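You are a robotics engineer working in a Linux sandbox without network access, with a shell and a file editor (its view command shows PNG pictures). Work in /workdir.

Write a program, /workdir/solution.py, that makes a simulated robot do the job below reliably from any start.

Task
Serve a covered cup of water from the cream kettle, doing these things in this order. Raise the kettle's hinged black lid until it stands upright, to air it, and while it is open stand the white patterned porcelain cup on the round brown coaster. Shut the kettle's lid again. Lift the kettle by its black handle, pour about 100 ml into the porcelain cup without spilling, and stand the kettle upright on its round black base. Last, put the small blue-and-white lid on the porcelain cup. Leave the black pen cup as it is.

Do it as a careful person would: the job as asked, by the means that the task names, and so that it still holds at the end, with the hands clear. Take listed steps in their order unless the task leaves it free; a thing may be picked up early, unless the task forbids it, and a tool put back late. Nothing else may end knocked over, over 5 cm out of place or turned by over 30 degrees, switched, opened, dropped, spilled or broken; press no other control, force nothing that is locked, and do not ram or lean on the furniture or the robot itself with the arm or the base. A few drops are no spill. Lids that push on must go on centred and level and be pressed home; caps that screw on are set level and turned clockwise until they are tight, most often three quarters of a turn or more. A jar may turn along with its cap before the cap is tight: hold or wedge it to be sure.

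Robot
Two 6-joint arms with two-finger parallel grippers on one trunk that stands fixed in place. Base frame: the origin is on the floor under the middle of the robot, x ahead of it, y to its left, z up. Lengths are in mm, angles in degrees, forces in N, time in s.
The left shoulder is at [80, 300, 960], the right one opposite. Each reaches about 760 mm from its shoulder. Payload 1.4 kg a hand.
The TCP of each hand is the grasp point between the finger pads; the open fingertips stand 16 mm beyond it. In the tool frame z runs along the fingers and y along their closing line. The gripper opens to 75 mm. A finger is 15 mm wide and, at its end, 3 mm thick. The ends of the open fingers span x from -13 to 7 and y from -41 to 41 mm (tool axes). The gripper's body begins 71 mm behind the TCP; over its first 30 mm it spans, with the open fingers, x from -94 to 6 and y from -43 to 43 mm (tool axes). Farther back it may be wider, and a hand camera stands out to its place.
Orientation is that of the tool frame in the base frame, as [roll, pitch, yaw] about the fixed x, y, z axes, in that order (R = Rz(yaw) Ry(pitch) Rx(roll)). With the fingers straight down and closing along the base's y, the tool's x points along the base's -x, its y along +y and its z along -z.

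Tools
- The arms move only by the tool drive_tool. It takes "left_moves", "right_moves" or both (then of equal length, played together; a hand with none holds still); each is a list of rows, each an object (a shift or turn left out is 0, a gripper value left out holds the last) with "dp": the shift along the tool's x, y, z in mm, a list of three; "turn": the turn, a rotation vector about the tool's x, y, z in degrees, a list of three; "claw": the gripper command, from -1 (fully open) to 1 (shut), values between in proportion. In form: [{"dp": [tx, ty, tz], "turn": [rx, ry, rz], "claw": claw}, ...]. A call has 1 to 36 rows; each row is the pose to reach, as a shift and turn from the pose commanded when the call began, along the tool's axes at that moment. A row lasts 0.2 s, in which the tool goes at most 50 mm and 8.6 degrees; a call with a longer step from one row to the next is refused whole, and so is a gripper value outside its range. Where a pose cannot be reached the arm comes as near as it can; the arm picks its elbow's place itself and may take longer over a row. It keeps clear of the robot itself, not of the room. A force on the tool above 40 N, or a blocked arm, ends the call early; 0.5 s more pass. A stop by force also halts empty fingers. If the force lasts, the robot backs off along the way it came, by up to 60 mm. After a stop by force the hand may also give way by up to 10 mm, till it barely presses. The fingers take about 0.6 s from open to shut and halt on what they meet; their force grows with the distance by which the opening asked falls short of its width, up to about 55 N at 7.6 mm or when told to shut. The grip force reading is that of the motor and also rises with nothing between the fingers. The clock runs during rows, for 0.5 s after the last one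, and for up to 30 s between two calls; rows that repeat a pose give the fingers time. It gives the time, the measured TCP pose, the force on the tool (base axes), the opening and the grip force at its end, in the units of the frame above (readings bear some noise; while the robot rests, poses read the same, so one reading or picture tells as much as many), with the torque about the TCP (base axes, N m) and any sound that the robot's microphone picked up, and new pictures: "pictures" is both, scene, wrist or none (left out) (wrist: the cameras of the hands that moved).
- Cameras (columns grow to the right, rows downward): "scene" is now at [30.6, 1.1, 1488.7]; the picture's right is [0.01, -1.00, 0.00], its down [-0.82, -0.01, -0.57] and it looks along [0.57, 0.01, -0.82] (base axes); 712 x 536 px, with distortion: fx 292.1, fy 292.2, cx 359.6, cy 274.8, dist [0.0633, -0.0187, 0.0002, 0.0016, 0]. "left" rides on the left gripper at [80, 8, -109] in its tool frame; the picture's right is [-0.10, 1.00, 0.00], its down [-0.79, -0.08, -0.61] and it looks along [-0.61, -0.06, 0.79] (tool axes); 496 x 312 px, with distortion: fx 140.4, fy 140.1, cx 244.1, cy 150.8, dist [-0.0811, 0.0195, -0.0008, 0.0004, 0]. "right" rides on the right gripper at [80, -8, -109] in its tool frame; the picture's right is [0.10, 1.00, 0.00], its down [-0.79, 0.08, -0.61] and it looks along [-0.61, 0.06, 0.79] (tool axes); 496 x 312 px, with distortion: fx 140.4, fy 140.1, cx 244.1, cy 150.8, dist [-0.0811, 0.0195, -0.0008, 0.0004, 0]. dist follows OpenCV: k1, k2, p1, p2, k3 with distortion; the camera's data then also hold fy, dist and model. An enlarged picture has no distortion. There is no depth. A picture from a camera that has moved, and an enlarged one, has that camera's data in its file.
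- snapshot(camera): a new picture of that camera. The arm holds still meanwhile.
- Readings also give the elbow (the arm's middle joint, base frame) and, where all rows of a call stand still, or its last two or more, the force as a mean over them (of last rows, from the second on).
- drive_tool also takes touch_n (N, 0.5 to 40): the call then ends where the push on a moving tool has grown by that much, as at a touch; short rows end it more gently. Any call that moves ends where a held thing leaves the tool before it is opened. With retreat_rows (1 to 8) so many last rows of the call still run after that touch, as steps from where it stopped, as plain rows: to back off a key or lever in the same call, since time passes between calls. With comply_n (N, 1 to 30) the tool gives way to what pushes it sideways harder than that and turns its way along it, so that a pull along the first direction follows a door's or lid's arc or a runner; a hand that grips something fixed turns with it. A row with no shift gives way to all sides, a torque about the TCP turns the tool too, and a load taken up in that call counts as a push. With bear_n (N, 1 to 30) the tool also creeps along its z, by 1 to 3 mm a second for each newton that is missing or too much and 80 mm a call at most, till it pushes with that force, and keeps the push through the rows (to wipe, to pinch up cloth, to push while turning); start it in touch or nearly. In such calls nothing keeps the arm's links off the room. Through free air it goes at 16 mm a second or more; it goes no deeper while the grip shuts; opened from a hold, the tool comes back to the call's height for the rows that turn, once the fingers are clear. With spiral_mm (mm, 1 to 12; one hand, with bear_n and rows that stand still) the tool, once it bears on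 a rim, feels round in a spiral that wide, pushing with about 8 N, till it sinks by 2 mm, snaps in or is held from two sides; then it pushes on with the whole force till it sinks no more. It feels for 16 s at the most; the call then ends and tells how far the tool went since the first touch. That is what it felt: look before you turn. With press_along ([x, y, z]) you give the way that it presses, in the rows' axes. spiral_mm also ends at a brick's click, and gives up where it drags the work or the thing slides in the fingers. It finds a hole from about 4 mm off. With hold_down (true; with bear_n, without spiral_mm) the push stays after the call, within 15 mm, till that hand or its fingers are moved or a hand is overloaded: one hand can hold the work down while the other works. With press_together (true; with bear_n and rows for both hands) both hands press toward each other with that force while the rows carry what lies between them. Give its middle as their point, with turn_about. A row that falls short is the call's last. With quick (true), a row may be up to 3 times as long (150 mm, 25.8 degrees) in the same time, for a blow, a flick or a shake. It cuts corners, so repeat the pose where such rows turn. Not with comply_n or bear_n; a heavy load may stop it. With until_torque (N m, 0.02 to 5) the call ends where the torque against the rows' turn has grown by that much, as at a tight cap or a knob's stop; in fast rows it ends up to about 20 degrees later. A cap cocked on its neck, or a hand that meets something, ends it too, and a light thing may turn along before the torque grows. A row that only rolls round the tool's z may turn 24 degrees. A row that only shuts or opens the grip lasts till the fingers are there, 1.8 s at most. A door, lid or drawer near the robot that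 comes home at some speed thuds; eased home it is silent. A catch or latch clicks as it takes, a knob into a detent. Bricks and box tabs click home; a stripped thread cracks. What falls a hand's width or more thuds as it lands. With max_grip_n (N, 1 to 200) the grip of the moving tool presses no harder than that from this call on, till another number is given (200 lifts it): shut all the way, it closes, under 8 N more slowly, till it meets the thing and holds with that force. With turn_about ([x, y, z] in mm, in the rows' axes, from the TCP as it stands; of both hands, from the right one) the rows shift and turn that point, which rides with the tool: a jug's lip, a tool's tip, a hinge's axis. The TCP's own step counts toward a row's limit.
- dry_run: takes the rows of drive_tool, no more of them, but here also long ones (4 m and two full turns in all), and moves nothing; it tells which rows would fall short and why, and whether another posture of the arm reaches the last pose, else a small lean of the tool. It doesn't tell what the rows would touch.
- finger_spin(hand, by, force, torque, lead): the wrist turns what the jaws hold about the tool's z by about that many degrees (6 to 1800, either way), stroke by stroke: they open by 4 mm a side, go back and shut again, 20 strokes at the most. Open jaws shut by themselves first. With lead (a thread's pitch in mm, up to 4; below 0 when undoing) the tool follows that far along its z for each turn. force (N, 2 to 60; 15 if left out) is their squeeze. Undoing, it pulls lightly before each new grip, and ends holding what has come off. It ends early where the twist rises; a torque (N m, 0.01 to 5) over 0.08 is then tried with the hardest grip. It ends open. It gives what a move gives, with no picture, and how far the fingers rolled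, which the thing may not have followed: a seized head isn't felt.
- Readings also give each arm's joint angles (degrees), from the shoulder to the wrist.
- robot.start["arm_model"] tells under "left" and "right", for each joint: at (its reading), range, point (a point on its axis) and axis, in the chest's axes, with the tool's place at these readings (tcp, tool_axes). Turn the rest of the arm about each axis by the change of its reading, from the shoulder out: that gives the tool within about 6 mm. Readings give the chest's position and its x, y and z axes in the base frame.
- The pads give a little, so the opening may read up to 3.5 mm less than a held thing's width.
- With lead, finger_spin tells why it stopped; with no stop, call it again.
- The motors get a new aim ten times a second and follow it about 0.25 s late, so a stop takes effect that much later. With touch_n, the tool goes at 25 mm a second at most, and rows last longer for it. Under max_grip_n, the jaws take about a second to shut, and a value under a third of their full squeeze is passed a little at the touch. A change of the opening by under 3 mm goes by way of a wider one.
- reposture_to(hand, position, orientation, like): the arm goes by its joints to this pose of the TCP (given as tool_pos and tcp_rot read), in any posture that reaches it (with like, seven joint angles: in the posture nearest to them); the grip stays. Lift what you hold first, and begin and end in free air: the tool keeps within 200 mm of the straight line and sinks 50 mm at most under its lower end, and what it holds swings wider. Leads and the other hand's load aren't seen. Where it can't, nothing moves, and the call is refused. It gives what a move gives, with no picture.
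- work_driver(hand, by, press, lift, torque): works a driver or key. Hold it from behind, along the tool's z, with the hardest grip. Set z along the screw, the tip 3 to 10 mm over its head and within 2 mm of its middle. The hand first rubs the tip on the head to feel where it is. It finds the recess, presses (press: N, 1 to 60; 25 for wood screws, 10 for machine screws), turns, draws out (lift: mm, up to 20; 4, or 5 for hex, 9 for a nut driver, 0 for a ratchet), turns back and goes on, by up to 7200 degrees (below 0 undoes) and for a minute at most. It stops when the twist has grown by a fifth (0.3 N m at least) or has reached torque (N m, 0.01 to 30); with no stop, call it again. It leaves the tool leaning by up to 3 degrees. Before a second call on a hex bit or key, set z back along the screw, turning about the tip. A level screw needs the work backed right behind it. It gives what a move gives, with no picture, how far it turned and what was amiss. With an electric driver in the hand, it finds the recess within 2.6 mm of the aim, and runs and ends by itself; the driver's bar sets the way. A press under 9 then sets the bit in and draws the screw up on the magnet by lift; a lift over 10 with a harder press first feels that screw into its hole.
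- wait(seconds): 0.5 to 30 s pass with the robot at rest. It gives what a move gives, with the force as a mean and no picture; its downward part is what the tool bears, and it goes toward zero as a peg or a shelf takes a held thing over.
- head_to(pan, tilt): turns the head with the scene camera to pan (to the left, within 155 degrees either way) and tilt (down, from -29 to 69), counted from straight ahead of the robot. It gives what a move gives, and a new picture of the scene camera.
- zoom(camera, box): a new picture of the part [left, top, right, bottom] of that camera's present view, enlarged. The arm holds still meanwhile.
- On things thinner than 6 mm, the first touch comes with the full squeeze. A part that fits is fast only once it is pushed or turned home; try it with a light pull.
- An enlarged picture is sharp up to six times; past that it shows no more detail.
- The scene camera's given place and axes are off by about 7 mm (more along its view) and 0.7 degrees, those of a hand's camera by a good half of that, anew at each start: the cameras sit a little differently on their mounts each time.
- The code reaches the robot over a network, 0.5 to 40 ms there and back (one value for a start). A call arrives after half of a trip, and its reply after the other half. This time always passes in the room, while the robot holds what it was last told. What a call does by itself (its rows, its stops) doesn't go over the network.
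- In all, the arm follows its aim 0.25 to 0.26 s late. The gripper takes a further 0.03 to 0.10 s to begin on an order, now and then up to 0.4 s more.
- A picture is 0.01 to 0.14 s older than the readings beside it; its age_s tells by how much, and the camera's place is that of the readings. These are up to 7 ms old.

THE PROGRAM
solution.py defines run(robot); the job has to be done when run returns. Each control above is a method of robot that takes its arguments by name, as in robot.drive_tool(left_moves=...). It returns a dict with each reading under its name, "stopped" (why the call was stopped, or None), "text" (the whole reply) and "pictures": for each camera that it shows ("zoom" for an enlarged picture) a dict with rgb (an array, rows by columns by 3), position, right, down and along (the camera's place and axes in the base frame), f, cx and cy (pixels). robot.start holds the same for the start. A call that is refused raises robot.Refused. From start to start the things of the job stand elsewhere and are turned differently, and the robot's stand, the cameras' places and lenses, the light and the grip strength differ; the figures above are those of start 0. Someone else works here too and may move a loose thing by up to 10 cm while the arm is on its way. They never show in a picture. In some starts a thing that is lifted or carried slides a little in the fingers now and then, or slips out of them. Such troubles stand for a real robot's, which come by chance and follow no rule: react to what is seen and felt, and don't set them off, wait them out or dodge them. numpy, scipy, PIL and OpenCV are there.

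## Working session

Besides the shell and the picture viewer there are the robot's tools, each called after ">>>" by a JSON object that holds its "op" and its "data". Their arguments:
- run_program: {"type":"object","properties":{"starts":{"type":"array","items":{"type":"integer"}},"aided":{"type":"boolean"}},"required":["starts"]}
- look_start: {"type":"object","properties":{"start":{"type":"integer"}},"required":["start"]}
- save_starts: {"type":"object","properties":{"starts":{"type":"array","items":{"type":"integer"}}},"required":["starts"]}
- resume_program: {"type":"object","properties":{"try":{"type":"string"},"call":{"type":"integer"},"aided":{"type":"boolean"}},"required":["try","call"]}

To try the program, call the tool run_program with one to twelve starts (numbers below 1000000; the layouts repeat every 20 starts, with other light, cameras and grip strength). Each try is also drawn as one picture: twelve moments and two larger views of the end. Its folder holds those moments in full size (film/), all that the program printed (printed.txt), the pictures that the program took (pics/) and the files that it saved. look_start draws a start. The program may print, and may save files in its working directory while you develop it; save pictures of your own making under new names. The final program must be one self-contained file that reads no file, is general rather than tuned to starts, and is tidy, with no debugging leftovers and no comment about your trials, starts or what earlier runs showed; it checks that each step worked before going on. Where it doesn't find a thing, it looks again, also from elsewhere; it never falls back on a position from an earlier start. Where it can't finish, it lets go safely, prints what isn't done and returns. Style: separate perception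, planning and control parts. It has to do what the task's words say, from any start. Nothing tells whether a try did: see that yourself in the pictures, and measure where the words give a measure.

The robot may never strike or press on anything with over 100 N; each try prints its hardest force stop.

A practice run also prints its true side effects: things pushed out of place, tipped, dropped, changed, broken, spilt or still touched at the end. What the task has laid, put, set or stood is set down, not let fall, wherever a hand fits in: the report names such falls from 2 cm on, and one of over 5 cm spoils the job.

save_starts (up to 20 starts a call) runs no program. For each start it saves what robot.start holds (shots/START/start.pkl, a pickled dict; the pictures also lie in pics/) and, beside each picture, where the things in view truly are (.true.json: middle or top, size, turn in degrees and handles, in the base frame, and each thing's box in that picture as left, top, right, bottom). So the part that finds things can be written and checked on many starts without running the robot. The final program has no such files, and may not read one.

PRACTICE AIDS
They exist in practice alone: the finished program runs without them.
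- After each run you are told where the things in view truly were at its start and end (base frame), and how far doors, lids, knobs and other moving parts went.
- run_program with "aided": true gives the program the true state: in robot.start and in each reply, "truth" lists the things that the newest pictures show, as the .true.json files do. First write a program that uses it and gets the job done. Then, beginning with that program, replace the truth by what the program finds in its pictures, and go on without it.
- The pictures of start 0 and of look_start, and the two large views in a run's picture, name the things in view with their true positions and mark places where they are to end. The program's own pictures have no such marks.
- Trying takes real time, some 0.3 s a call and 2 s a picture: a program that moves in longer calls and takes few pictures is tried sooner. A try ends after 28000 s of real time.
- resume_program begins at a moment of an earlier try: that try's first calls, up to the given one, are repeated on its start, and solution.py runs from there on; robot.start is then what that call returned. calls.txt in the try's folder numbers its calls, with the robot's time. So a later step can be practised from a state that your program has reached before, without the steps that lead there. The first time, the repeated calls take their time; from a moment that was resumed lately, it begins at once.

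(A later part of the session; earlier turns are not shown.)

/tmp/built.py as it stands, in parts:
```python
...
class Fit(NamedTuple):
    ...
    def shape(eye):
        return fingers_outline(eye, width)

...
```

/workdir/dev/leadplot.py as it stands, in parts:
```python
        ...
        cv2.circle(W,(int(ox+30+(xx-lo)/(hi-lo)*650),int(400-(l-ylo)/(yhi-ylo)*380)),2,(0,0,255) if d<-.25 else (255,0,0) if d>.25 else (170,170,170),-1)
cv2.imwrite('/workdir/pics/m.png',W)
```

```bash
cd /workdir; cat src/d_planning.py
```

```text
# ======================================================================================
# Planning
# ======================================================================================

PARKED = {side: Pose(np.array([240.0, 390.0 * chain.sign, 1030.0]), tool_axes(20 * chain.sign, 70))
          for side, chain in CHAINS.items()}
LOOKOUTS = {side: Pose(np.array([500.0, 340.0 * chain.sign, 1100.0]), tool_axes(-40 * chain.sign, 45))
            for side, chain in CHAINS.items()}
TRUNK = (0, 0, 130, 2000)
LOW_CARRY, KETTLE_CARRY = (20, 35, 60, 110, 135), (46, 75, 125)  # heights to choose from

# An option is (margin, cost, plan). To hand over is to stand the kettle down for the other arm to take it on.
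NO_WAY, HAND_OVER = (-100, 0, None), (30, 25, None)


class Room:
    """What one arm has to keep clear of."""

    def __init__(self, scene, side, target=None, held=None):
        self.side, self.chain, self.held = side, CHAINS[side], held
        self.wrist_sag = 18 if held == "kettle" else 0  # degrees of the joint's range that the load takes up
        other = PARKED[other_side(side)].p
        posts = [(TRUNK, None), ((other[0] - 20, other[1], 100, 2000), None)]
        extras = {"kettle": OPEN_LID_POSTS if scene.lid_angle > 10 else [], "pen cup": ORNAMENT_POSTS}
        for name, pose in scene.without(held).things.items():
            for x, y, radius, height in POSTS[name] + extras.get(name, []):
                centre = pose.at([x, y, height])
                posts.append(((centre[0], centre[1], radius, centre[2]), name))
        self.posts = np.array([post for post, _ in posts], float)
        self.others = self.posts[[name is None or name != target for _, name in posts]]

    @staticmethod
    def gap(shape, posts):
        across = apart(shape[:, None], posts[None]) - posts[:, 2]
        above = shape[:, 2:3] - posts[:, 3]
        gaps = np.where((across > 0) & (above > 0), np.hypot(across, above), np.maximum(across, above))
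        return (gaps - shape[:, 3:]).min(initial=np.inf)

    def margin(self, hand, load=None):
        """The least room (mm) to the arm's limits and to the things around; load is the held thing's pose."""
        joints, reach = self.chain.solve(hand)
        reach = min(reach, 8 * (joints[3] - self.chain.LOW[3] - self.wrist_sag))
        if reach < 0:
            return reach - 100
        body = arm_balls(self.side, hand)
        tips = np.vstack([placed(hand, FINGERS)] + ([placed(load, BALLS[self.held])] if load else []))
        return min(3 + reach / 1.5, (body[:, 2] - body[:, 3]).min() - DESK,
                   self.gap(body[body[:, 0] > 170], self.posts), self.gap(tips, self.others))

    def least(self, poses, hand_for=None):
        """The least margin at these poses: of the hand or, with hand_for, of the thing that it holds."""
        least = np.inf
        for pose in poses:
            least = min(least, self.margin(hand_for(pose), pose) if hand_for else self.margin(pose))
            if least < 0:
                break
        return least


def merit(option):
    """The margin counts up to 30 mm, its first half twice, and the cost is taken off."""
    return min(option[0], 30) + min(option[0] - 15, 0) - option[1]


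def first_of(options):
    """The option with the most merit among those that leave some room."""
    return max((option for option in options if option[0] > 3), key=merit, default=NO_WAY)


def best(options, what):
    option = first_of(options)
    if option is NO_WAY:
        raise Trouble(f"there is no way to {what}")
    return option[2]


def free_way(room, start, end):
    """A way for the empty hand, even in the joints, with a high stop if need be."""
    def through(stops):
        way = []
        for a, b in zip(stops, stops[1:]):
            qa, qb = room.chain.joints(a), room.chain.joints(b)
            count = int(max(a.gap(b)[0] / 30, abs(qb - qa).max() / 5)) + 1
            way += [room.chain.pose(qa + (qb - qa) * (i + 1) / count) for i in range(count)]
        return way

    def raised(pose, rise, pull):
        return pose.shifted(rise * UP - pull * flat(bearing_of(pose.p - room.chain.root)))

    wanted = min(30, room.margin(start), room.margin(end)) - 3
    found = []
    for rise, pull in sorted(product((0, 60, 130, 200), (0, 70, 140)), key=sum):
        high = [raised(start, rise, pull), raised(end, rise, pull)]
        for stops in [high[:1], high[1:], high] if rise + pull else [[]]:
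            if all(room.chain.room(stop) > 0 for stop in stops):
                way = through([start] + stops + [end])
                found.append((room.least(way), way))
                if found[-1][0] >= wanted:
                    return way
    return max(found, key=lambda option: option[0])[1]


def carry_way(room, name, start, end, hand_for):
    """Poses of a held thing from start to end: upright, as low as may be, and round what is in the way."""
    across, heights = flat(bearing_of(end.p - start.p) + 90), KETTLE_CARRY if name == "kettle" else LOW_CARRY
    swerves, options = (0, 40, -40, 80, -80, 130, -130, 200, -200), []
    for cost, height, first, second in sorted((h / 4 + (abs(a) + abs(b) + abs(a - b)) / 80, h, a, b)
                                              for h, a, b in product(heights, swerves, swerves)):
        if merit(first_of(options)) > 30 - cost:
            break
        a, b = (pose.shifted((max(DESK + height, start.p[2], end.p[2]) - pose.p[2]) * UP) for pose in (start, end))
        bends = [a.towards(b, 0.25).shifted(first * across), a.towards(b, 0.75).shifted(second * across)]
        lasts = [b]
        if name == "kettle":  # far out, the arm may not reach as high as it does on the way
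            cost += max(overreach(room.side, stop) - overreach(room.side, end) for stop in (*bends, b)) / 3
            lasts.append(b.towards(end, 0.8))
        options += [(room.least(subdivide([a, *bends, last], 30, 10), hand_for), cost + (b.p[2] - last.p[2]) / 15,
                     [start, a, *bends, last, end]) for last in lasts]
    return best(options, f"carry the {name}")


def overreach(side, kettle):
    """How much farther out the kettle is than the shoulder can raise it with ease."""
    return max(0, apart(kettle.p, CHAINS[side].root) - 670)


def lift_goal(room, name, start, hand_for):
    """Where a thing is first lifted to. From afar the kettle is drawn in as well, as far as there is room."""
    if name != "kettle":
        return start.shifted(LOW_CARRY[0] * UP)
    inward = overreach(room.side, start) * flat(bearing_of(room.chain.root - start.p))
    part = next((part for part in (1, 0.7, 0.4) if room.least([start.shifted(part * inward)], hand_for) > 10), 0)
    return start.shifted(part * inward + KETTLE_CARRY[0] * UP)


class Grasp(NamedTuple):
    side: str
    grip: Pose  # the hand in the thing's frame
    approach: np.ndarray  # from there to where the hand waits, in the hand's frame
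    target: str
    turn: np.ndarray = np.eye(3)  # that a round thing is to have where it is set down

    def is_like(self, other):
        return (self.side, self.target) == (other.side, other.target) and self.grip.gap(other.grip)[1] < 9

    def at(self, thing):
        return thing @ self.grip

    def before(self, thing):
        return self.at(thing) @ Pose(self.approach)


def choose_grasp(grasps_in, scene, tried):
    """The best grasp that is unlike those tried in vain. What seems just out of reach may truly be nearer."""
    options = grasps_in(scene)
    if first_of(options) is NO_WAY:
        options = grasps_in(scene.shifted(-15 * X))
    return best([(margin, cost + 10 * sum(map(grasp.is_like, tried)), grasp) for margin, cost, grasp in options],
                "take hold")


def within_reach(grasp, planned, seen):
    """The hand at the grasp on the thing as it is seen; turned as seen too, as far as the arm allows."""
    aligned = grasp.at(seen)
    plain = Pose(aligned.p, grasp.at(planned).R)
    hands = [aligned.towards(plain, part) for part in (0, 0.5, 1)]
    hands += [plain.turned(rot(unit(np.cross(plain.R[:, 2], UP)), rise), plain.p) for rise in (3, 6)]
    return max(hands, key=lambda hand: min(CHAINS[grasp.side].room(hand), 8))


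def knob_grasps(scene):
    """Take the knob of the kettle's lid from the side, so that the hand mostly rolls with the lid."""
    kettle, options = scene.things["kettle"], []
    for side, hand, slant, pitch in product(SIDES, (1, -1), range(-30, 31, 5), (2, 6, 15)):
        room = Room(scene._replace(lid_angle=0), side, "kettle")
        grip = Pose(KNOB + (pitch / 5 - 3) * UP, tool_axes(-hand * (90 - slant), pitch)).backed(4)
        grasp = Grasp(side, grip, 15 * grip.R[2] - 60 * UP, "kettle lid")
        lids = [lid_pose(kettle, angle) for angle in (0, 30, 60, LID_OPEN + 3)]
        margin = room.least([grasp.at(lid) for lid in lids] + [grasp.before(lid) for lid in lids[::3]])
        cost = abs(slant) / 5 + pitch / 5 + max(strain(side, grasp.at(lid)) for lid in lids[::3])
        options.append((margin, cost, grasp))
    return options


def strain(side, hand):
    """A cost for a bent wrist and a long reach."""
    joints, room = CHAINS[side].solve(hand)
    return abs(joints[4]) / 20 + apart(hand.p, CHAINS[side].root) / 200 + max(0, 25 - room)


def transfer_grasps(scene, name, grips, approach):
    """Grasps that take a round thing to its seat; it may be turned about the upright on the way."""
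    thing, goal, options = Pose(scene.things[name].p), scene.seat(name), []
    for side in SIDES:
        pick, place = Room(scene, side, name), Room(scene, side, scene.under(goal, name), name)
        root = CHAINS[side].root
        for grip, cost in grips:
            def choose(room, point):
                choices = []
                for turn in range(-45, 46, 15):
                    R = rot(UP, bearing_of(point - root) + turn)
                    hand = Pose(point, R) @ grip
                    margin = room.least([hand, hand @ Pose(approach(grip)), hand.shifted(45 * UP)])
                    choices.append((min(margin, 30) - abs(turn) / 10, margin, R))
                return max(choices, key=lambda choice: choice[0])
            first, last = choose(pick, thing.p), choose(place, goal)
            grasp = Grasp(side, Pose(np.zeros(3), first[2]) @ grip, approach(grip), name, last[2] @ first[2].T)
            margin = min(first[1], last[1])
            cost += min(margin, 30) - min(first[0], last[0]) + strain(side, grasp.at(thing))
            options.append((margin, cost, grasp))
    return options


def cup_grasps(scene):
    """Pinch the cup's wall at its rim, since the cup is wider than the gripper opens."""
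    grips = []
    for pitch, hand in product((25, 30, 35, 42, 50, 60), (1, -1)):
        depth = min(6, pitch / 2 - 12)
        point = np.array([0, hand * (CUP_RADIUS + CUP_BORE) / 2, CUP_HEIGHT - depth])
        grips.append((Pose(point, tool_axes(0, pitch)), (60 - pitch) / 3))
    return transfer_grasps(scene, "cup", grips, lambda grip: 35 * grip.R[2] - 35 * UP)


def cup_lid_grasps(scene):
    """Take the cup's lid by its knob with the fingertips."""
    grips = []
    for pitch in (35, 45, 55, 68):
        R = tool_axes(0, pitch)
        grips.append((Pose(CUP_LID_HEIGHT * UP - R @ [-3, 0, 6], R), (68 - pitch) / 4))
    return transfer_grasps(scene, "cup lid", grips, lambda grip: 15 * grip.R[2] - 30 * UP)


class Pour(NamedTuple):
    """A way to tip the kettle over a cup. Meanwhile it swings round the cup on to its bearing and loses its rise."""
    cup: Pose
    bearing: float
    swing: float = 0.0
    rise: float = 0.0
    lookout: Pose = None  # where the free hand watches from if the head can't

    def at(self, tilt):
        """The kettle's pose: the lip nears the cup as the foot comes up behind."""
        bearing = self.bearing + np.interp(tilt, (0, 60), (self.swing, 0))
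        R = rot(UP, bearing) @ rot(Y, tilt)
        lip = self.cup.p - np.interp(tilt, (0, 30, 60, 72), (75, 62, 26, 16)) * flat(bearing)
        rise = np.interp(tilt, (30, 72), (self.rise, 0))
        lip[2] = max(self.cup.p[2] + CUP_HEIGHT + 26, DESK + 52 + LIP[2] * cos(tilt)) + rise
        return Pose(lip - R @ LIP, R)


def pourer_balls(side, hand, kettle):
    return np.vstack([arm_balls(side, hand), placed(hand, FINGERS), placed(kettle, BALLS["kettle"])])


def commanded_balls(side, hand, kettle):
    """The robot keeps its arms apart by their commands, and the command of a laden arm lies well above it."""
    chain, q = CHAINS[side], CHAINS[side].joints(hand)
    command = chain.pose(q + 1.1 * chain.sag(q, KETTLE_WEIGHT, hand.inverse().at(kettle.at(KETTLE_CENTRE))))
    return np.vstack([arm_balls(side, command), placed(command, FINGERS)])


def view_into_cup(eye, cup, shape):
    """How much of the cup's far wall is seen past these balls, from 0 to 1."""
    wall = cup.p + CUP_BORE * flat(bearing_of(cup.p - eye) + np.arange(-50, 51, 10)) + 45 * UP
    return 1 - hidden(eye, wall, shape + (0, 0, 0, 6)).mean()


def pour_options(scene, side, hand_for):
    room, cup = Room(scene, side, "cup", "kettle"), scene.things["cup"]
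    for bearing, rise in product(range(-180, 180, 10), (0, 85)):
        pours = [Pour(cup, bearing, swing, rise) for swing in range(-45, 46, 15)]
        tipped = room.least(map(pours[0].at, (84, 60, 72, 94)), hand_for)
        if tipped > 3:
            kettle = pours[0].at(84)
            blind = max(0, 0.7 - view_into_cup(scene.eye, cup, pourer_balls(side, hand_for(kettle), kettle)))
            cost = 12 * blind + 2 * strain(side, hand_for(kettle)) + rise / 20
            yield first_of((min(tipped, room.least(map(pour.at, (0, 15, 30, 45)), hand_for)),
                            cost + abs(pour.swing) / 8, pour) for pour in pours)


def stand_options(scene, side, hand_for):
    room = Room(scene, side, "base", "kettle")
    for bearing in range(-180, 180, 10):
        kettle = Pose(scene.seat("kettle"), rot(UP, bearing))
        hand = hand_for(kettle)
        margin = min(room.least([kettle, kettle.shifted(45 * UP)], hand_for), room.margin(hand.backed(85)))
        yield margin, strain(side, hand) - min(room.chain.room(hand), 70) / 10, kettle


def lookout_options(scene, side, screen, taken):
    """Poses from which the free hand's camera looks into the cup, past the balls in screen and clear of those taken."""
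    room, cup = Room(scene, side), scene.things["cup"]
    axes = np.array([tool_axes(bearing_of(cup.p - room.chain.root) + turn, pitch, roll) for turn, pitch, roll
                     in product(range(-60, 61, 20), range(10, 80, 15), range(-100, 101, 20))])
    for bearing, slope, distance in product(range(0, 360, 10), (48, 54), (230, 280, 340)):
        sight = -cos(slope) * flat(bearing) - sin(slope) * UP
        eye = cup.p + CUP_HEIGHT * UP - distance * sight
        view = view_into_cup(eye, cup, screen)
        x, y, z = (sight @ axes).T
        for R in axes[(view > 0.7) & (-0.35 * z < x) & (x < -0.05 * z) & (abs(y) < z)]:
            hand = Pose(eye - R @ camera_mount(side), R)
            margin = room.margin(hand)
            if margin > 3:
                shape = np.vstack([arm_balls(side, hand), placed(hand, FINGERS)])
                gap = (cdist(shape[:, :3], taken[:, :3]) - shape[:, 3:] - taken[:, 3]).min()
                yield min(margin, gap - 20), distance / 30 + 8 * abs(sight @ R[:, 1]) + 20 * (1 - view), hand


def watched(scene, side, hand_for, option):
    """This option to pour, with the free hand to watch the cup where the kettle screens it from the head."""
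    margin, cost, pour = option
    poses = [pour.at(tilt) for tilt in (84, 70, 55, 40, 20, 0)]
    screen = pourer_balls(side, hand_for(poses[0]), poses[0])
    if view_into_cup(scene.eye, pour.cup, screen) > 0.6:
        return option
    taken = np.vstack([shape(side, hand_for(pose), pose)
                       for pose, shape in product(poses, (pourer_balls, commanded_balls))])
    room, price, lookout = first_of(lookout_options(scene.having("kettle", poses[-1]), other_side(side), screen, taken))
    return min(margin, room), cost + price, pour._replace(lookout=lookout)


def best_pour(scene, side, hand_for):
    chosen = NO_WAY
    for option in sorted(pour_options(scene, side, hand_for), key=merit, reverse=True):
        if merit(option) > merit(chosen):
            chosen = first_of([chosen, watched(scene, side, hand_for, option)])
    return chosen


def handle_grasps(scene, pour):
    """Take the handle's top bar from the side, one finger under it, so that nothing hangs on friction."""
    kettle, options = scene.things["kettle"], []
    for side, hand, slant in product(SIDES, (1, -1), (2, 12)):
        grip = Pose(TOP_BAR, tool_axes(-hand * (90 - slant), 0, hand * 90)).backed(slant / 3 - 1.5)
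        grasp = Grasp(side, grip, -85 * UP, "kettle")
        margin = Room(scene, side, "kettle").least([grasp.at(kettle), grasp.before(kettle)])
        if margin < 0:
            continue
        cost = slant / 2 + strain(side, grasp.at(kettle)) + 2 * max(0, overreach(side, kettle) - 75)
        stand = first_of(stand_options(scene, side, grasp.at)) if "base" in scene.things else NO_WAY
        later = [best_pour(scene, side, grasp.at), first_of([stand, HAND_OVER])] if pour else [stand]
        for room, price, _ in later:
            margin, cost = min(margin, room), cost + price
        options.append((margin, cost, grasp))
    return options
```

```bash
cd /workdir; cat > dev/vp.py <<'EOF'
import sys,cv2,numpy as np,glob
run,cols,w=sys.argv[1],int(sys.argv[2]),int(sys.argv[3])
ims=[]
for a in sys.argv[4:]:
    for f in sorted(glob.glob('/workdir/runs/%s/pics/%03d_*.png'%(run,int(a)))):
        im=cv2.imread(f); h=int(im.shape[0]*w/im.shape[1]); im=cv2.resize(im,(w,h),interpolation=cv2.INTER_AREA)
        cv2.putText(im,f.split('/')[-1][:-4],(4,16),0,0.5,(0,255,255),1); ims.append(im)
H=max(i.shape[0] for i in ims)
ims=[np.vstack([i,np.zeros((H-i.shape[0],w,3),np.uint8)]) for i in ims]
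while len(ims)%cols: ims.append(np.zeros((H,w,3),np.uint8))
cv2.imwrite('/workdir/pics/m.png',np.vstack([np.hstack(ims[i:i+cols]) for i in range(0,len(ims),cols)]))
EOF
python dev/vp.py 054_start311 4 380 165 181 184 190 196 202 204 212 216 220 223; cat dev/hook_log.py; ls dev
```

```text
# ---------------------------------------------------------------- dev: records what the eyes saw
import pickle,time as _time
np.set_printoptions(precision=1, suppress=True, linewidth=200)
LOGF=open('log.txt','w')
def say(*a): print(*a,file=LOGF,flush=True)
TNAME={'cup':'porcelain cup','base':'kettle base'}
KPTS={('kettle','centre'):(-31,0,98),('kettle','handles'):(-125,0,113),('kettle lid','pivot'):(-62,0,199),('kettle switch','pivot'):(-36,63,22)}
def true_things(truth):
    T={t['name']:t for t in truth}; out={}; a=[];b=[]; pts=dict(KPTS)
    if 'kettle lid' in T:
        out['angle']=T['kettle lid']['now']
        pts[('kettle lid','handles')]=lid_pose(Pose(np.zeros(3)),out['angle']).at(KNOB)
    for (n,k),v in pts.items():
        if n in T and k in T[n]: a.append(v); b.append(np.ravel(T[n][k]))
    if len(a)>=3:
        a=np.array(a,float); b=np.array(b,float)
        R=Rotation.align_vectors(b-b.mean(0),a-a.mean(0))[0].as_matrix()
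        out['kettle']=Pose(b.mean(0)-R@a.mean(0),R)
    for n,h in (('cup',42.5),('cup lid',16),('coaster',4),('pen cup',56)):
        t=T.get(TNAME.get(n,n))
        if t: out[n]=Pose(np.array(t['centre'])-h*UP); out[n+' tilt']=t.get('tilt',0)
    if 'kettle base' in T:
        t=T['kettle base']; out['base']=Pose(np.append(t.get('top',t.get('centre'))[:2],780.))
    return out
def plain(v):
    if isinstance(v,Pose): return ('Pose',v.p,v.R)
    if isinstance(v,Scene): return ('Scene',plain(v.things),v.lid_angle,v.eye)
    if isinstance(v,dict): return {k:plain(x) for k,x in v.items()}
    if isinstance(v,list): return [plain(x) for x in v]
    return v
TRUTH={}; PICS=[]; FITS=[]; COUNT=[0,0]
ARMS={}; _ai=Arm.__init__
def ai(s,l,side): _ai(s,l,side); ARMS[side]=s
Arm.__init__=ai
_call=Link.call
def call(s,name,**kw):
    try: r=_call(s,name,**kw)
    except Trouble as e: say('    #refused',name,e); raise
    COUNT[1]+=1
    if 'truth' in r: TRUTH.update(true_things(r['truth']))
    if name=='zoom': PICS.append(r['pictures']['zoom'])
    elif name not in('head_to','snapshot','wait'):
        side=kw.get('hand') or ('left' if 'left_moves' in kw else 'right')
        ex=[l for l in r['text'].split('\n') if not l.startswith(('t:','left_','right_','chest','head','left joints','right joints','stops so')) and l.strip()]
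        more=[]
        if name=='reposture_to':
            c=CHAINS[side]; q=c.joints(s.hand(side)); qc=c.joints(Pose(np.array(kw['position']),Rotation.from_euler('xyz',kw['orientation'],degrees=True).as_matrix()))
            A=ARMS.get(side); more=['q',np.round(q,2).tolist(),'lead',np.round(qc-q,2).tolist(),'W',A.weight,'goalerr',A.pose.p-A.goal.p]
        say('    #%d'%COUNT[1],r['t'],name[:4],side[0],np.array(r[side+'_tool_pos']),'F',np.array(r[side+'_contact_force']),'w',r[side+'_width'],r[side+'_finger_force'],r['stopped'] or '',ex or '',*more)
    return r
Link.call=call
_refine=refine
def refine(*a,**k):
    f=_refine(*a,**k); FITS.append(f); return f
def wrap(method):
    inner=getattr(Eyes,method)
    def outer(s,*a,**k):
        n0=len(PICS); del FITS[:]; res=err=None; t=_time.process_time()
        try: res=inner(s,*a,**k)
        except Trouble as e: err=e
        t=_time.process_time()-t; COUNT[0]+=1
        pics=[{q:(cv2.imencode('.png',v)[1] if q=='rgb' else v) for q,v in p.items()} for p in PICS[n0:]]; del PICS[:]
        rd={q:v for q,v in s.link.reading.items() if q not in('pictures','truth','text')}
        pickle.dump(dict(kind=method,pics=pics,truth=plain(TRUTH),reading=rd,args=plain(list(a)),kw=plain(k),res=plain(res),shifts=dict(s.shifts)),open('d%03d_%s.pkl'%(COUNT[0],method),'wb'))
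        f=(FITS[-1] if method=='confirm' and a[0]=='kettle' else max(FITS,key=lambda f:f.score)) if FITS else Fit(0.,Pose(np.zeros(3)),0.)
        out=['d%03d'%COUNT[0],rd['t'],method]+[x for x in a if isinstance(x,str)]+['%.2f/%.2f'%(f.score,f.share)]
        name=a[0] if method in('confirm','follow') else a[1] if method in('close_up','grip') else None
        if method=='confirm':
            out+=['at',f.pose.p]+(['NO'] if res is None else ['lid %.0f'%res.lid_angle] if name=='kettle' else [])
        if method in('confirm','follow') and name in TRUTH: out+=['err',f.pose.p-TRUTH[name].p]+([turn_of(f.pose.R@TRUTH[name].R.T)] if name=='kettle' else [])
        if method=='follow': out+=['moved',f.pose.p-a[1][0].p,turn_of(a[1][0].R.T@f.pose.R),'tilt %.1f'%angle_between(f.pose.R[:,2],UP),'IGNORED' if res is None else '']
        if method=='close_up':
            H=s.link.hand(a[0]); out+=['moved',f.pose.at(a[2].inverse().at(H.p))-H.p,turn_of(f.pose.R@a[2].R.T)]
        if method=='grip' and res is None: out+=['IGNORED']
        if method=='grip' and res: out+=['tcp',res.p,'turn',turn_of(res.R@a[2].R.T),'w',s.link.width(a[0])]
        if method=='calibrate': out+=[s.shifts[a[0]]]
        if method=='water':
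            if 'kettle' in TRUTH: out+=['tilt %.1f'%angle_between(TRUTH['kettle'].R[:,2],UP)]
            out+=[res]
        say(*out,'%.1fs'%t,err or '')
        if err: raise err
        return res
    setattr(Eyes,method,outer)
for _m in ('calibrate','confirm','close_up','grip','follow','water'): wrap(_m)
_print=print
def print(*a,**k):
    _print(*a,**k)
    if 'file' not in k: _print('>>>',*a,file=LOGF,flush=True)
armview.py
basetest.py
cal.py
cal2.py
cam.py
data.py
dims.py
ed.py
ed_tmp.py
g.py
gaps.py
hook_dump.py
hook_exp.py
hook_fake.py
hook_lag.py
hook_log.py
hook_nudge.py
hook_slip.py
hook_truth.py
kin.py
kin2.py
leadplot.py
lidend.py
lidfit.py
lidscene.py
locktest.py
locktest2.py
locktest3.py
locktest4.py
mc.py
mk.sh
mont.py
mot.py
mot2.py
near.py
nudgeplot.py
plantest.py
pourtab.py
replay.py
retest.py
stress.py
swing.py
v.py
vp.py
water.sh
```

View /workdir/pics/m.png

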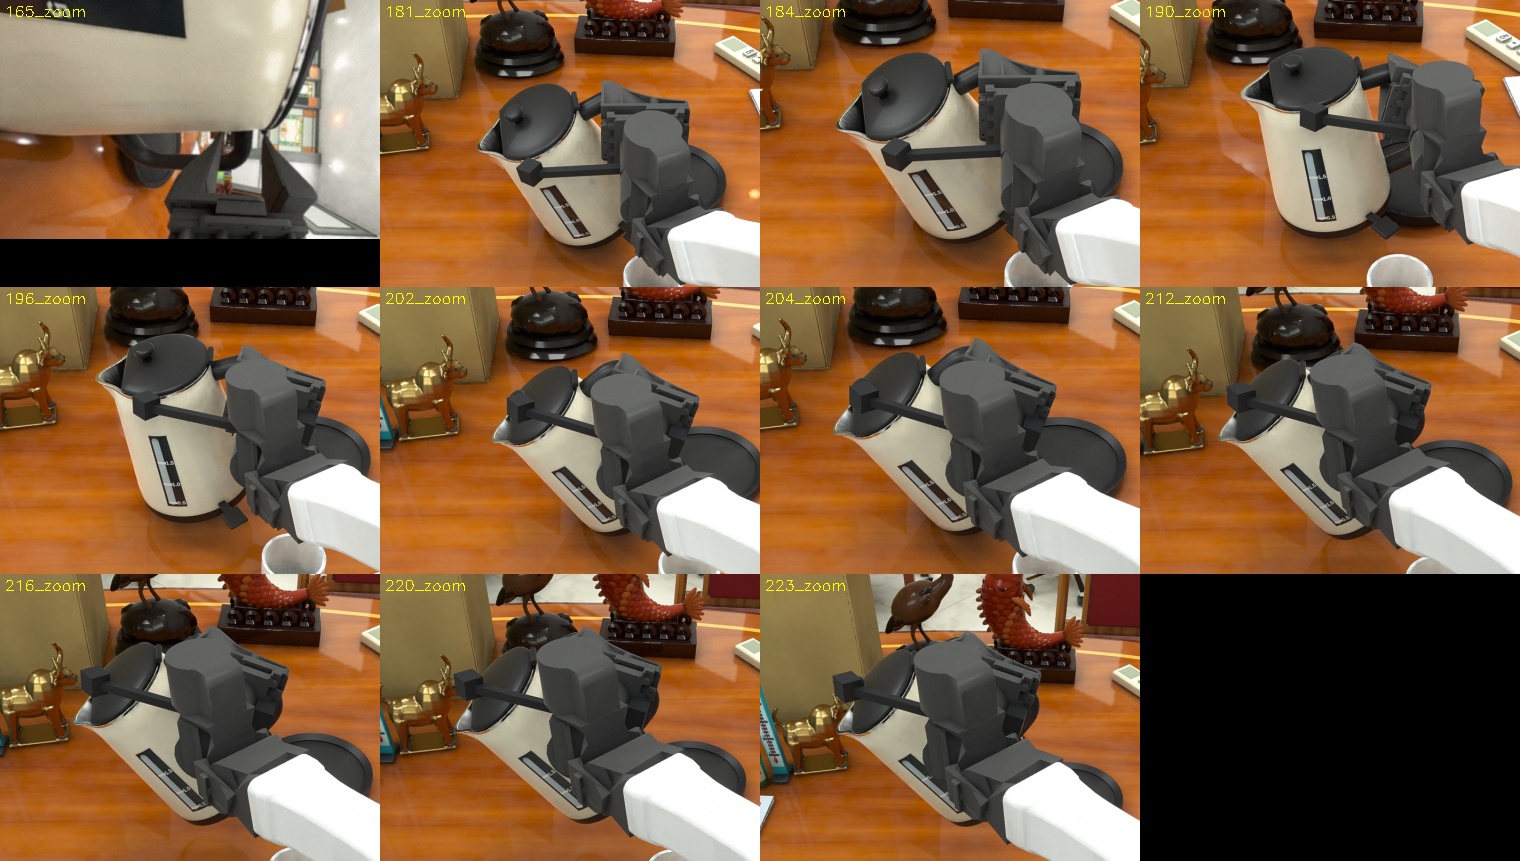

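```bash
cd /workdir; grep -H -i -E "slipped|left the tool|not in the fingers" runs/0[3-5]*/printed.txt | sed 's/printed.txt//; s/runs\///' | cut -c1-170; ls runs | sed 's/_start.*//' | sort | uniq -c | tail -26 | tr '\n' ' '; cat dev/hook_slip.py
```

```text
030_start12/:-75 0 2 the kettle is not in the fingers, which are 36 mm apart
030_start12/:-75 13 2 the kettle is not in the fingers, which are 36 mm apart
030_start3/:-81 0 7 the kettle is not in the fingers, which are 0 mm apart
030_start3/:-81 10 12 the kettle is not in the fingers, which are 0 mm apart
030_start3/:-74 -4 7 the kettle is not in the fingers, which are 0 mm apart
030_start3/:-75 6.5 2 the kettle is not in the fingers, which are 0 mm apart
031_start14/:While trying to stand the cup on the coaster: stopped in row 5 (right hand): the held thing left the tool; the commanded pose is now the measured one.
031_start14/:While trying to put the lid on the cup: the cup lid is not in the fingers, which are 0 mm apart.
031_start14/:While trying to put the lid on the cup: the cup lid is not in the fingers, which are 0 mm apart.
031_start14/:While trying to put the lid on the cup: the cup lid is not in the fingers, which are 0 mm apart.
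031_start14/:While trying to put the lid on the cup: the cup lid is not in the fingers, which are 0 mm apart.
031_start14/:While trying to put the lid on the cup: the cup lid is not in the fingers, which are 0 mm apart.
031_start14/:While trying to put the lid on the cup: the cup lid is not in the fingers, which are 0 mm apart.
031_start15/:While trying to raise the kettle's lid: the kettle lid is not in the fingers, which are 0 mm apart.
031_start15/:While trying to raise the kettle's lid: the kettle lid is not in the fingers, which are 0 mm apart.
031_start15/:While trying to raise the kettle's lid: the kettle lid is not in the fingers, which are 1 mm apart.
031_start15/:While trying to raise the kettle's lid: the kettle lid is not in the fingers, which are 0 mm apart.
031_start15/:While trying to raise the kettle's lid: the kettle lid is not in the fingers, which are 0 mm apart.
031_start15/:While trying to raise the kettle's lid: the kettle lid is not in the fingers, which are 0 mm apart.
034_start14/:While trying to put the lid on the cup: the cup lid is not in the fingers, which are 0 mm apart.
034_start17/:While trying to pour the water: the kettle has slipped in the fingers.
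037_start21/:While trying to raise the kettle's lid: the kettle lid is not in the fingers, which are 36 mm apart.
037_start21/:While trying to raise the kettle's lid: the kettle lid is not in the fingers, which are 36 mm apart.
037_start21/:While trying to raise the kettle's lid: the kettle lid is not in the fingers, which are 36 mm apart.
037_start21/:While trying to raise the kettle's lid: the kettle lid is not in the fingers, which are 36 mm apart.
037_start21/:While trying to stand the cup on the coaster: the cup is not in the fingers, which are 21 mm apart.
037_start21/:While trying to stand the cup on the coaster: the cup is not in the fingers, which are 24 mm apart.
037_start21/:While trying to stand the cup on the coaster: the cup is not in the fingers, which are 24 mm apart.
037_start21/:While trying to stand the cup on the coaster: the cup is not in the fingers, which are 24 mm apart.
037_start21/:While trying to stand the cup on the coaster: the cup is not in the fingers, which are 24 mm apart.
037_start21/:While trying to shut the kettle's lid: the kettle lid is not in the fingers, which are 33 mm apart.
037_start21/:While trying to put the lid on the cup: the cup lid is not in the fingers, which are 32 mm apart.
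037_start21/:While trying to put the lid on the cup: the cup lid is not in the fingers, which are 33 mm apart.
037_start21/:While trying to put the lid on the cup: the cup lid is not in the fingers, which are 33 mm apart.
037_start21/:While trying to put the lid on the cup: the cup lid is not in the fingers, which are 33 mm apart.
037_start21/:While trying to put the lid on the cup: the cup lid is not in the fingers, which are 33 mm apart.
037_start21/:While trying to put the lid on the cup: the cup lid is not in the fingers, which are 33 mm apart.
037_start23/:While trying to stand the cup on the coaster: the cup is not in the fingers, which are 17 mm apart.
037_start23/:While trying to stand the cup on the coaster: the cup is not in the fingers, which are 24 mm apart.
037_start23/:While trying to stand the cup on the coaster: the cup is not in the fingers, which are 24 mm apart.
037_start23/:While trying to shut the kettle's lid: the kettle lid is not in the fingers, which are 36 mm apart.
037_start23/:While trying to shut the kettle's lid: the kettle lid is not in the fingers, which are 30 mm apart.
037_start23/:While trying to shut the kettle's lid: the kettle lid is not in the fingers, which are 36 mm apart.
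037_start23/:While trying to shut the kettle's lid: the kettle lid is not in the fingers, which are 31 mm apart.
037_start23/:While trying to shut the kettle's lid: the kettle lid is not in the fingers, which are 36 mm apart.
037_start23/:While trying to shut the kettle's lid: the kettle lid is not in the fingers, which are 30 mm apart.
037_start24/:While trying to raise the kettle's lid: the kettle lid is not in the fingers, which are 36 mm apart.
037_start24/:While trying to stand the cup on the coaster: the cup is not in the fingers, which are 21 mm apart.
037_start24/:While trying to stand the cup on the coaster: the cup is not in the fingers, which are 24 mm apart.
037_start24/:While trying to stand the cup on the coaster: the cup is not in the fingers, which are 20 mm apart.
037_start24/:While trying to stand the cup on the coaster: the cup is not in the fingers, which are 24 mm apart.
037_start24/:While trying to stand the cup on the coaster: the cup is not in the fingers, which are 24 mm apart.
037_start25/:While trying to stand the cup on the coaster: the cup is not in the fingers, which are 24 mm apart.
037_start25/:While trying to stand the cup on the coaster: the cup is not in the fingers, which are 25 mm apart.
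037_start25/:While trying to stand the cup on the coaster: the cup is not in the fingers, which are 24 mm apart.
037_start25/:While trying to stand the cup on the coaster: the cup is not in the fingers, which are 24 mm apart.
037_start25/:While trying to stand the cup on the coaster: the cup is not in the fingers, which are 21 mm apart.
037_start25/:While trying to stand the cup on the coaster: the cup is not in the fingers, which are 16 mm apart.
037_start26/:While trying to raise the kettle's lid: the kettle lid is not in the fingers, which are 36 mm apart.
037_start26/:While trying to raise the kettle's lid: the kettle lid is not in the fingers, which are 36 mm apart.
037_start26/:While trying to raise the kettle's lid: the kettle lid is not in the fingers, which are 33 mm apart.
037_start26/:While trying to raise the kettle's lid: the kettle lid is not in the fingers, which are 35 mm apart.
037_start26/:While trying to raise the kettle's lid: the kettle lid is not in the fingers, which are 33 mm apart.
037_start26/:While trying to raise the kettle's lid: the kettle lid is not in the fingers, which are 36 mm apart.
037_start27/:While trying to raise the kettle's lid: the kettle lid is not in the fingers, which are 30 mm apart.
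037_start27/:While trying to raise the kettle's lid: the kettle lid is not in the fingers, which are 35 mm apart.
037_start27/:While trying to stand the cup on the coaster: the cup is not in the fingers, which are 20 mm apart.
037_start27/:While trying to stand the cup on the coaster: the cup is not in the fingers, which are 16 mm apart.
037_start27/:While trying to stand the cup on the coaster: the cup is not in the fingers, which are 24 mm apart.
037_start27/:While trying to stand the cup on the coaster: the cup is not in the fingers, which are 24 mm apart.
037_start27/:While trying to stand the cup on the coaster: the cup is not in the fingers, which are 24 mm apart.
037_start27/:While trying to stand the cup on the coaster: the cup is not in the fingers, which are 24 mm apart.
037_start31/:While trying to stand the cup on the coaster: the cup is not in the fingers, which are 20 mm apart.
037_start31/:While trying to shut the kettle's lid: the kettle lid is not in the fingers, which are 33 mm apart.
037_start31/:While trying to put the lid on the cup: the cup lid is not in the fingers, which are 28 mm apart.
037_start31/:While trying to put the lid on the cup: the cup lid is not in the fingers, which are 27 mm apart.
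037_start31/:While trying to put the lid on the cup: the cup lid is not in the fingers, which are 25 mm apart.
037_start31/:While trying to put the lid on the cup: the cup lid is not in the fingers, which are 24 mm apart.
037_start31/:While trying to put the lid on the cup: the cup lid is not in the fingers, which are 28 mm apart.
037_start31/:While trying to put the lid on the cup: the cup lid is not in the fingers, which are 29 mm apart.
037_start32/:While trying to raise the kettle's lid: the kettle lid is not in the fingers, which are 37 mm apart.
037_start32/:While trying to raise the kettle's lid: the kettle lid is not in the fingers, which are 36 mm apart.
037_start32/:While trying to raise the kettle's lid: the kettle lid is not in the fingers, which are 37 mm apart.
037_start32/:While trying to raise the kettle's lid: the kettle lid is not in the fingers, which are 33 mm apart.
037_start32/:While trying to raise the kettle's lid: the kettle lid is not in the fingers, which are 36 mm apart.
037_start32/:While trying to raise the kettle's lid: the kettle lid is not in the fingers, which are 36 mm apart.
037_start33/:While trying to stand the cup on the coaster: the cup is not in the fingers, which are 25 mm apart.
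037_start33/:While trying to stand the cup on the coaster: the cup is not in the fingers, which are 20 mm apart.
037_start33/:While trying to shut the kettle's lid: the kettle lid is not in the fingers, which are 36 mm apart.
037_start33/:While trying to shut the kettle's lid: the kettle lid is not in the fingers, which are 33 mm apart.
037_start33/:While trying to shut the kettle's lid: the kettle lid is not in the fingers, which are 36 mm apart.
037_start33/:While trying to shut the kettle's lid: the kettle lid is not in the fingers, which are 33 mm apart.
037_start34/:While trying to raise the kettle's lid: the kettle lid is not in the fingers, which are 36 mm apart.
037_start34/:While trying to raise the kettle's lid: the kettle lid is not in the fingers, which are 36 mm apart.
037_start34/:While trying to raise the kettle's lid: the kettle lid is not in the fingers, which are 36 mm apart.
037_start34/:While trying to raise the kettle's lid: the kettle lid is not in the fingers, which are 36 mm apart.
037_start34/:While trying to raise the kettle's lid: the kettle lid is not in the fingers, which are 33 mm apart.
037_start34/:While trying to raise the kettle's lid: the kettle lid is not in the fingers, which are 36 mm apart.
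037_start38/:While trying to raise the kettle's lid: the kettle lid is not in the fingers, which are 36 mm apart.
037_start38/:While trying to stand the cup on the coaster: the cup is not in the fingers, which are 21 mm apart.
037_start38/:While trying to stand the cup on the coaster: the cup is not in the fingers, which are 24 mm apart.
037_start38/:While trying to stand the cup on the coaster: the cup is not in the fingers, which are 22 mm apart.
037_start38/:While trying to stand the cup on the coaster: the cup is not in the fingers, which are 24 mm apart.
037_start38/:While trying to stand the cup on the coaster: the cup is not in the fingers, which are 19 mm apart.
037_start39/:While trying to stand the cup on the coaster: the cup is not in the fingers, which are 20 mm apart.
037_start39/:While trying to stand the cup on the coaster: the cup is not in the fingers, which are 24 mm apart.
037_start39/:While trying to stand the cup on the coaster: the cup is not in the fingers, which are 19 mm apart.
037_start39/:While trying to stand the cup on the coaster: the cup is not in the fingers, which are 25 mm apart.
037_start39/:While trying to stand the cup on the coaster: the cup is not in the fingers, which are 24 mm apart.
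037_start39/:While trying to stand the cup on the coaster: the cup is not in the fingers, which are 17 mm apart.
038_start26/:While trying to put the lid on the cup: stopped in row 4 (right hand): the held thing left the tool; the commanded pose is now the measured one.
039_start27/:While trying to stand the cup on the coaster: the cup is not in the fingers, which are 0 mm apart.
039_start27/:While trying to put the lid on the cup: stopped in row 8 (left hand): the held thing left the tool; the commanded pose is now the measured one.
040_start34/:While trying to put the lid on the cup: the cup lid is not in the fingers, which are 1 mm apart.
040_start34/:While trying to put the lid on the cup: the cup lid is not in the fingers, which are 0 mm apart.
040_start34/:While trying to put the lid on the cup: the cup lid is not in the fingers, which are 1 mm apart.
040_start34/:While trying to put the lid on the cup: the cup lid is not in the fingers, which are 0 mm apart.
040_start34/:While trying to put the lid on the cup: the cup lid is not in the fingers, which are 0 mm apart.
040_start34/:While trying to put the lid on the cup: the cup lid is not in the fingers, which are 0 mm apart.
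040_start38/:While trying to put the lid on the cup: the cup lid is not in the fingers, which are 0 mm apart.
043_start60/:While trying to stand the cup on the coaster: stopped in row 9 (right hand): the held thing left the tool; the commanded pose is now the measured one.
043_start63/:While trying to put the lid on the cup: stopped in row 4 (left hand): the held thing left the tool; the commanded pose is now the measured one.
048_start62/:While trying to pour the water: the kettle is not in the fingers, which are 0 mm apart.
048_start77/:While trying to pour the water: the kettle has slipped in the fingers.
054_start311/:While trying to pour the water: the kettle has slipped in the fingers.
054_start311/:While putting the kettle back: the kettle has slipped in the fingers.
054_start313/:While trying to stand the cup on the coaster: stopped in row 9 (right hand): the held thing left the tool; the commanded pose is now the measured one.
      4 029       6 030       6 031       1 032       1 033      10 034       2 035       2 036      12 037       2 038       4 039      10 040       1 041       2 042      12 043       1 044       1 045       1 046       1 047       4 048       4 049       2 050       2 051       9 052       2 053       6 054 

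# dev: loosens the grip once at a chosen phase of carrying the kettle; the phase goes by the layout
_jump = Arm.jump; SLIP = {'done': False, 'job': None}; _ji = Job.__init__
def ji(s, r): _ji(s, r); SLIP['job'] = s; c = true_things(r.start['truth'])['cup'].p; SLIP['phase'] = PHASES[(round(c[0]), round(c[1]))]
Job.__init__ = ji
PHASES = {(697, -282): 'tilt30', (664, -100): 'base', (716, -235): 'tilt78', (643, -145): 'tilt0'}
def jump(s, command):
    _jump(s, command); job = SLIP['job']
    if s.weight > 11 and not SLIP['done'] and job.hold:
        k = job.hold.pose; tilt = angle_between(k.R[:, 2], UP); ph = SLIP['phase']
        hit = (ph == 'tilt30' and tilt > 30 or ph == 'tilt78' and tilt > 77 or ph == 'tilt0' and apart(k.p, job.origin.p) > 90
               or ph == 'base' and job.served > 80 and apart(k.p, job.scene.things['base'].p) < 110 and tilt < 8)
        if hit:
            SLIP['done'] = True; say('>>> SLIP INJECTED', ph); claw = 1 - 2 * (s.width + 10) / 75
            s.link.call('drive_tool', **{s.side + '_moves': [{'claw': claw}] * 2 + [{'claw': 1.0}] * 2}, until_torque=5)
Arm.jump = jump
_search = Eyes.search
def search(s, name, scene, camera='scene'):
    if camera == 'scene' and name == {'tilt30': 'cup lid', 'base': 'coaster', 'tilt78': 'cup', 'tilt0': 'base'}[SLIP['phase']] and not SLIP.get('seen'): return None
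    r = _search(s, name, scene, camera)
    if camera != 'scene': say('>>> search aside', camera, name, r and r.things[name].p, TRUTH[name].p); SLIP['seen'] = bool(r)
    return r
Eyes.search = search
```

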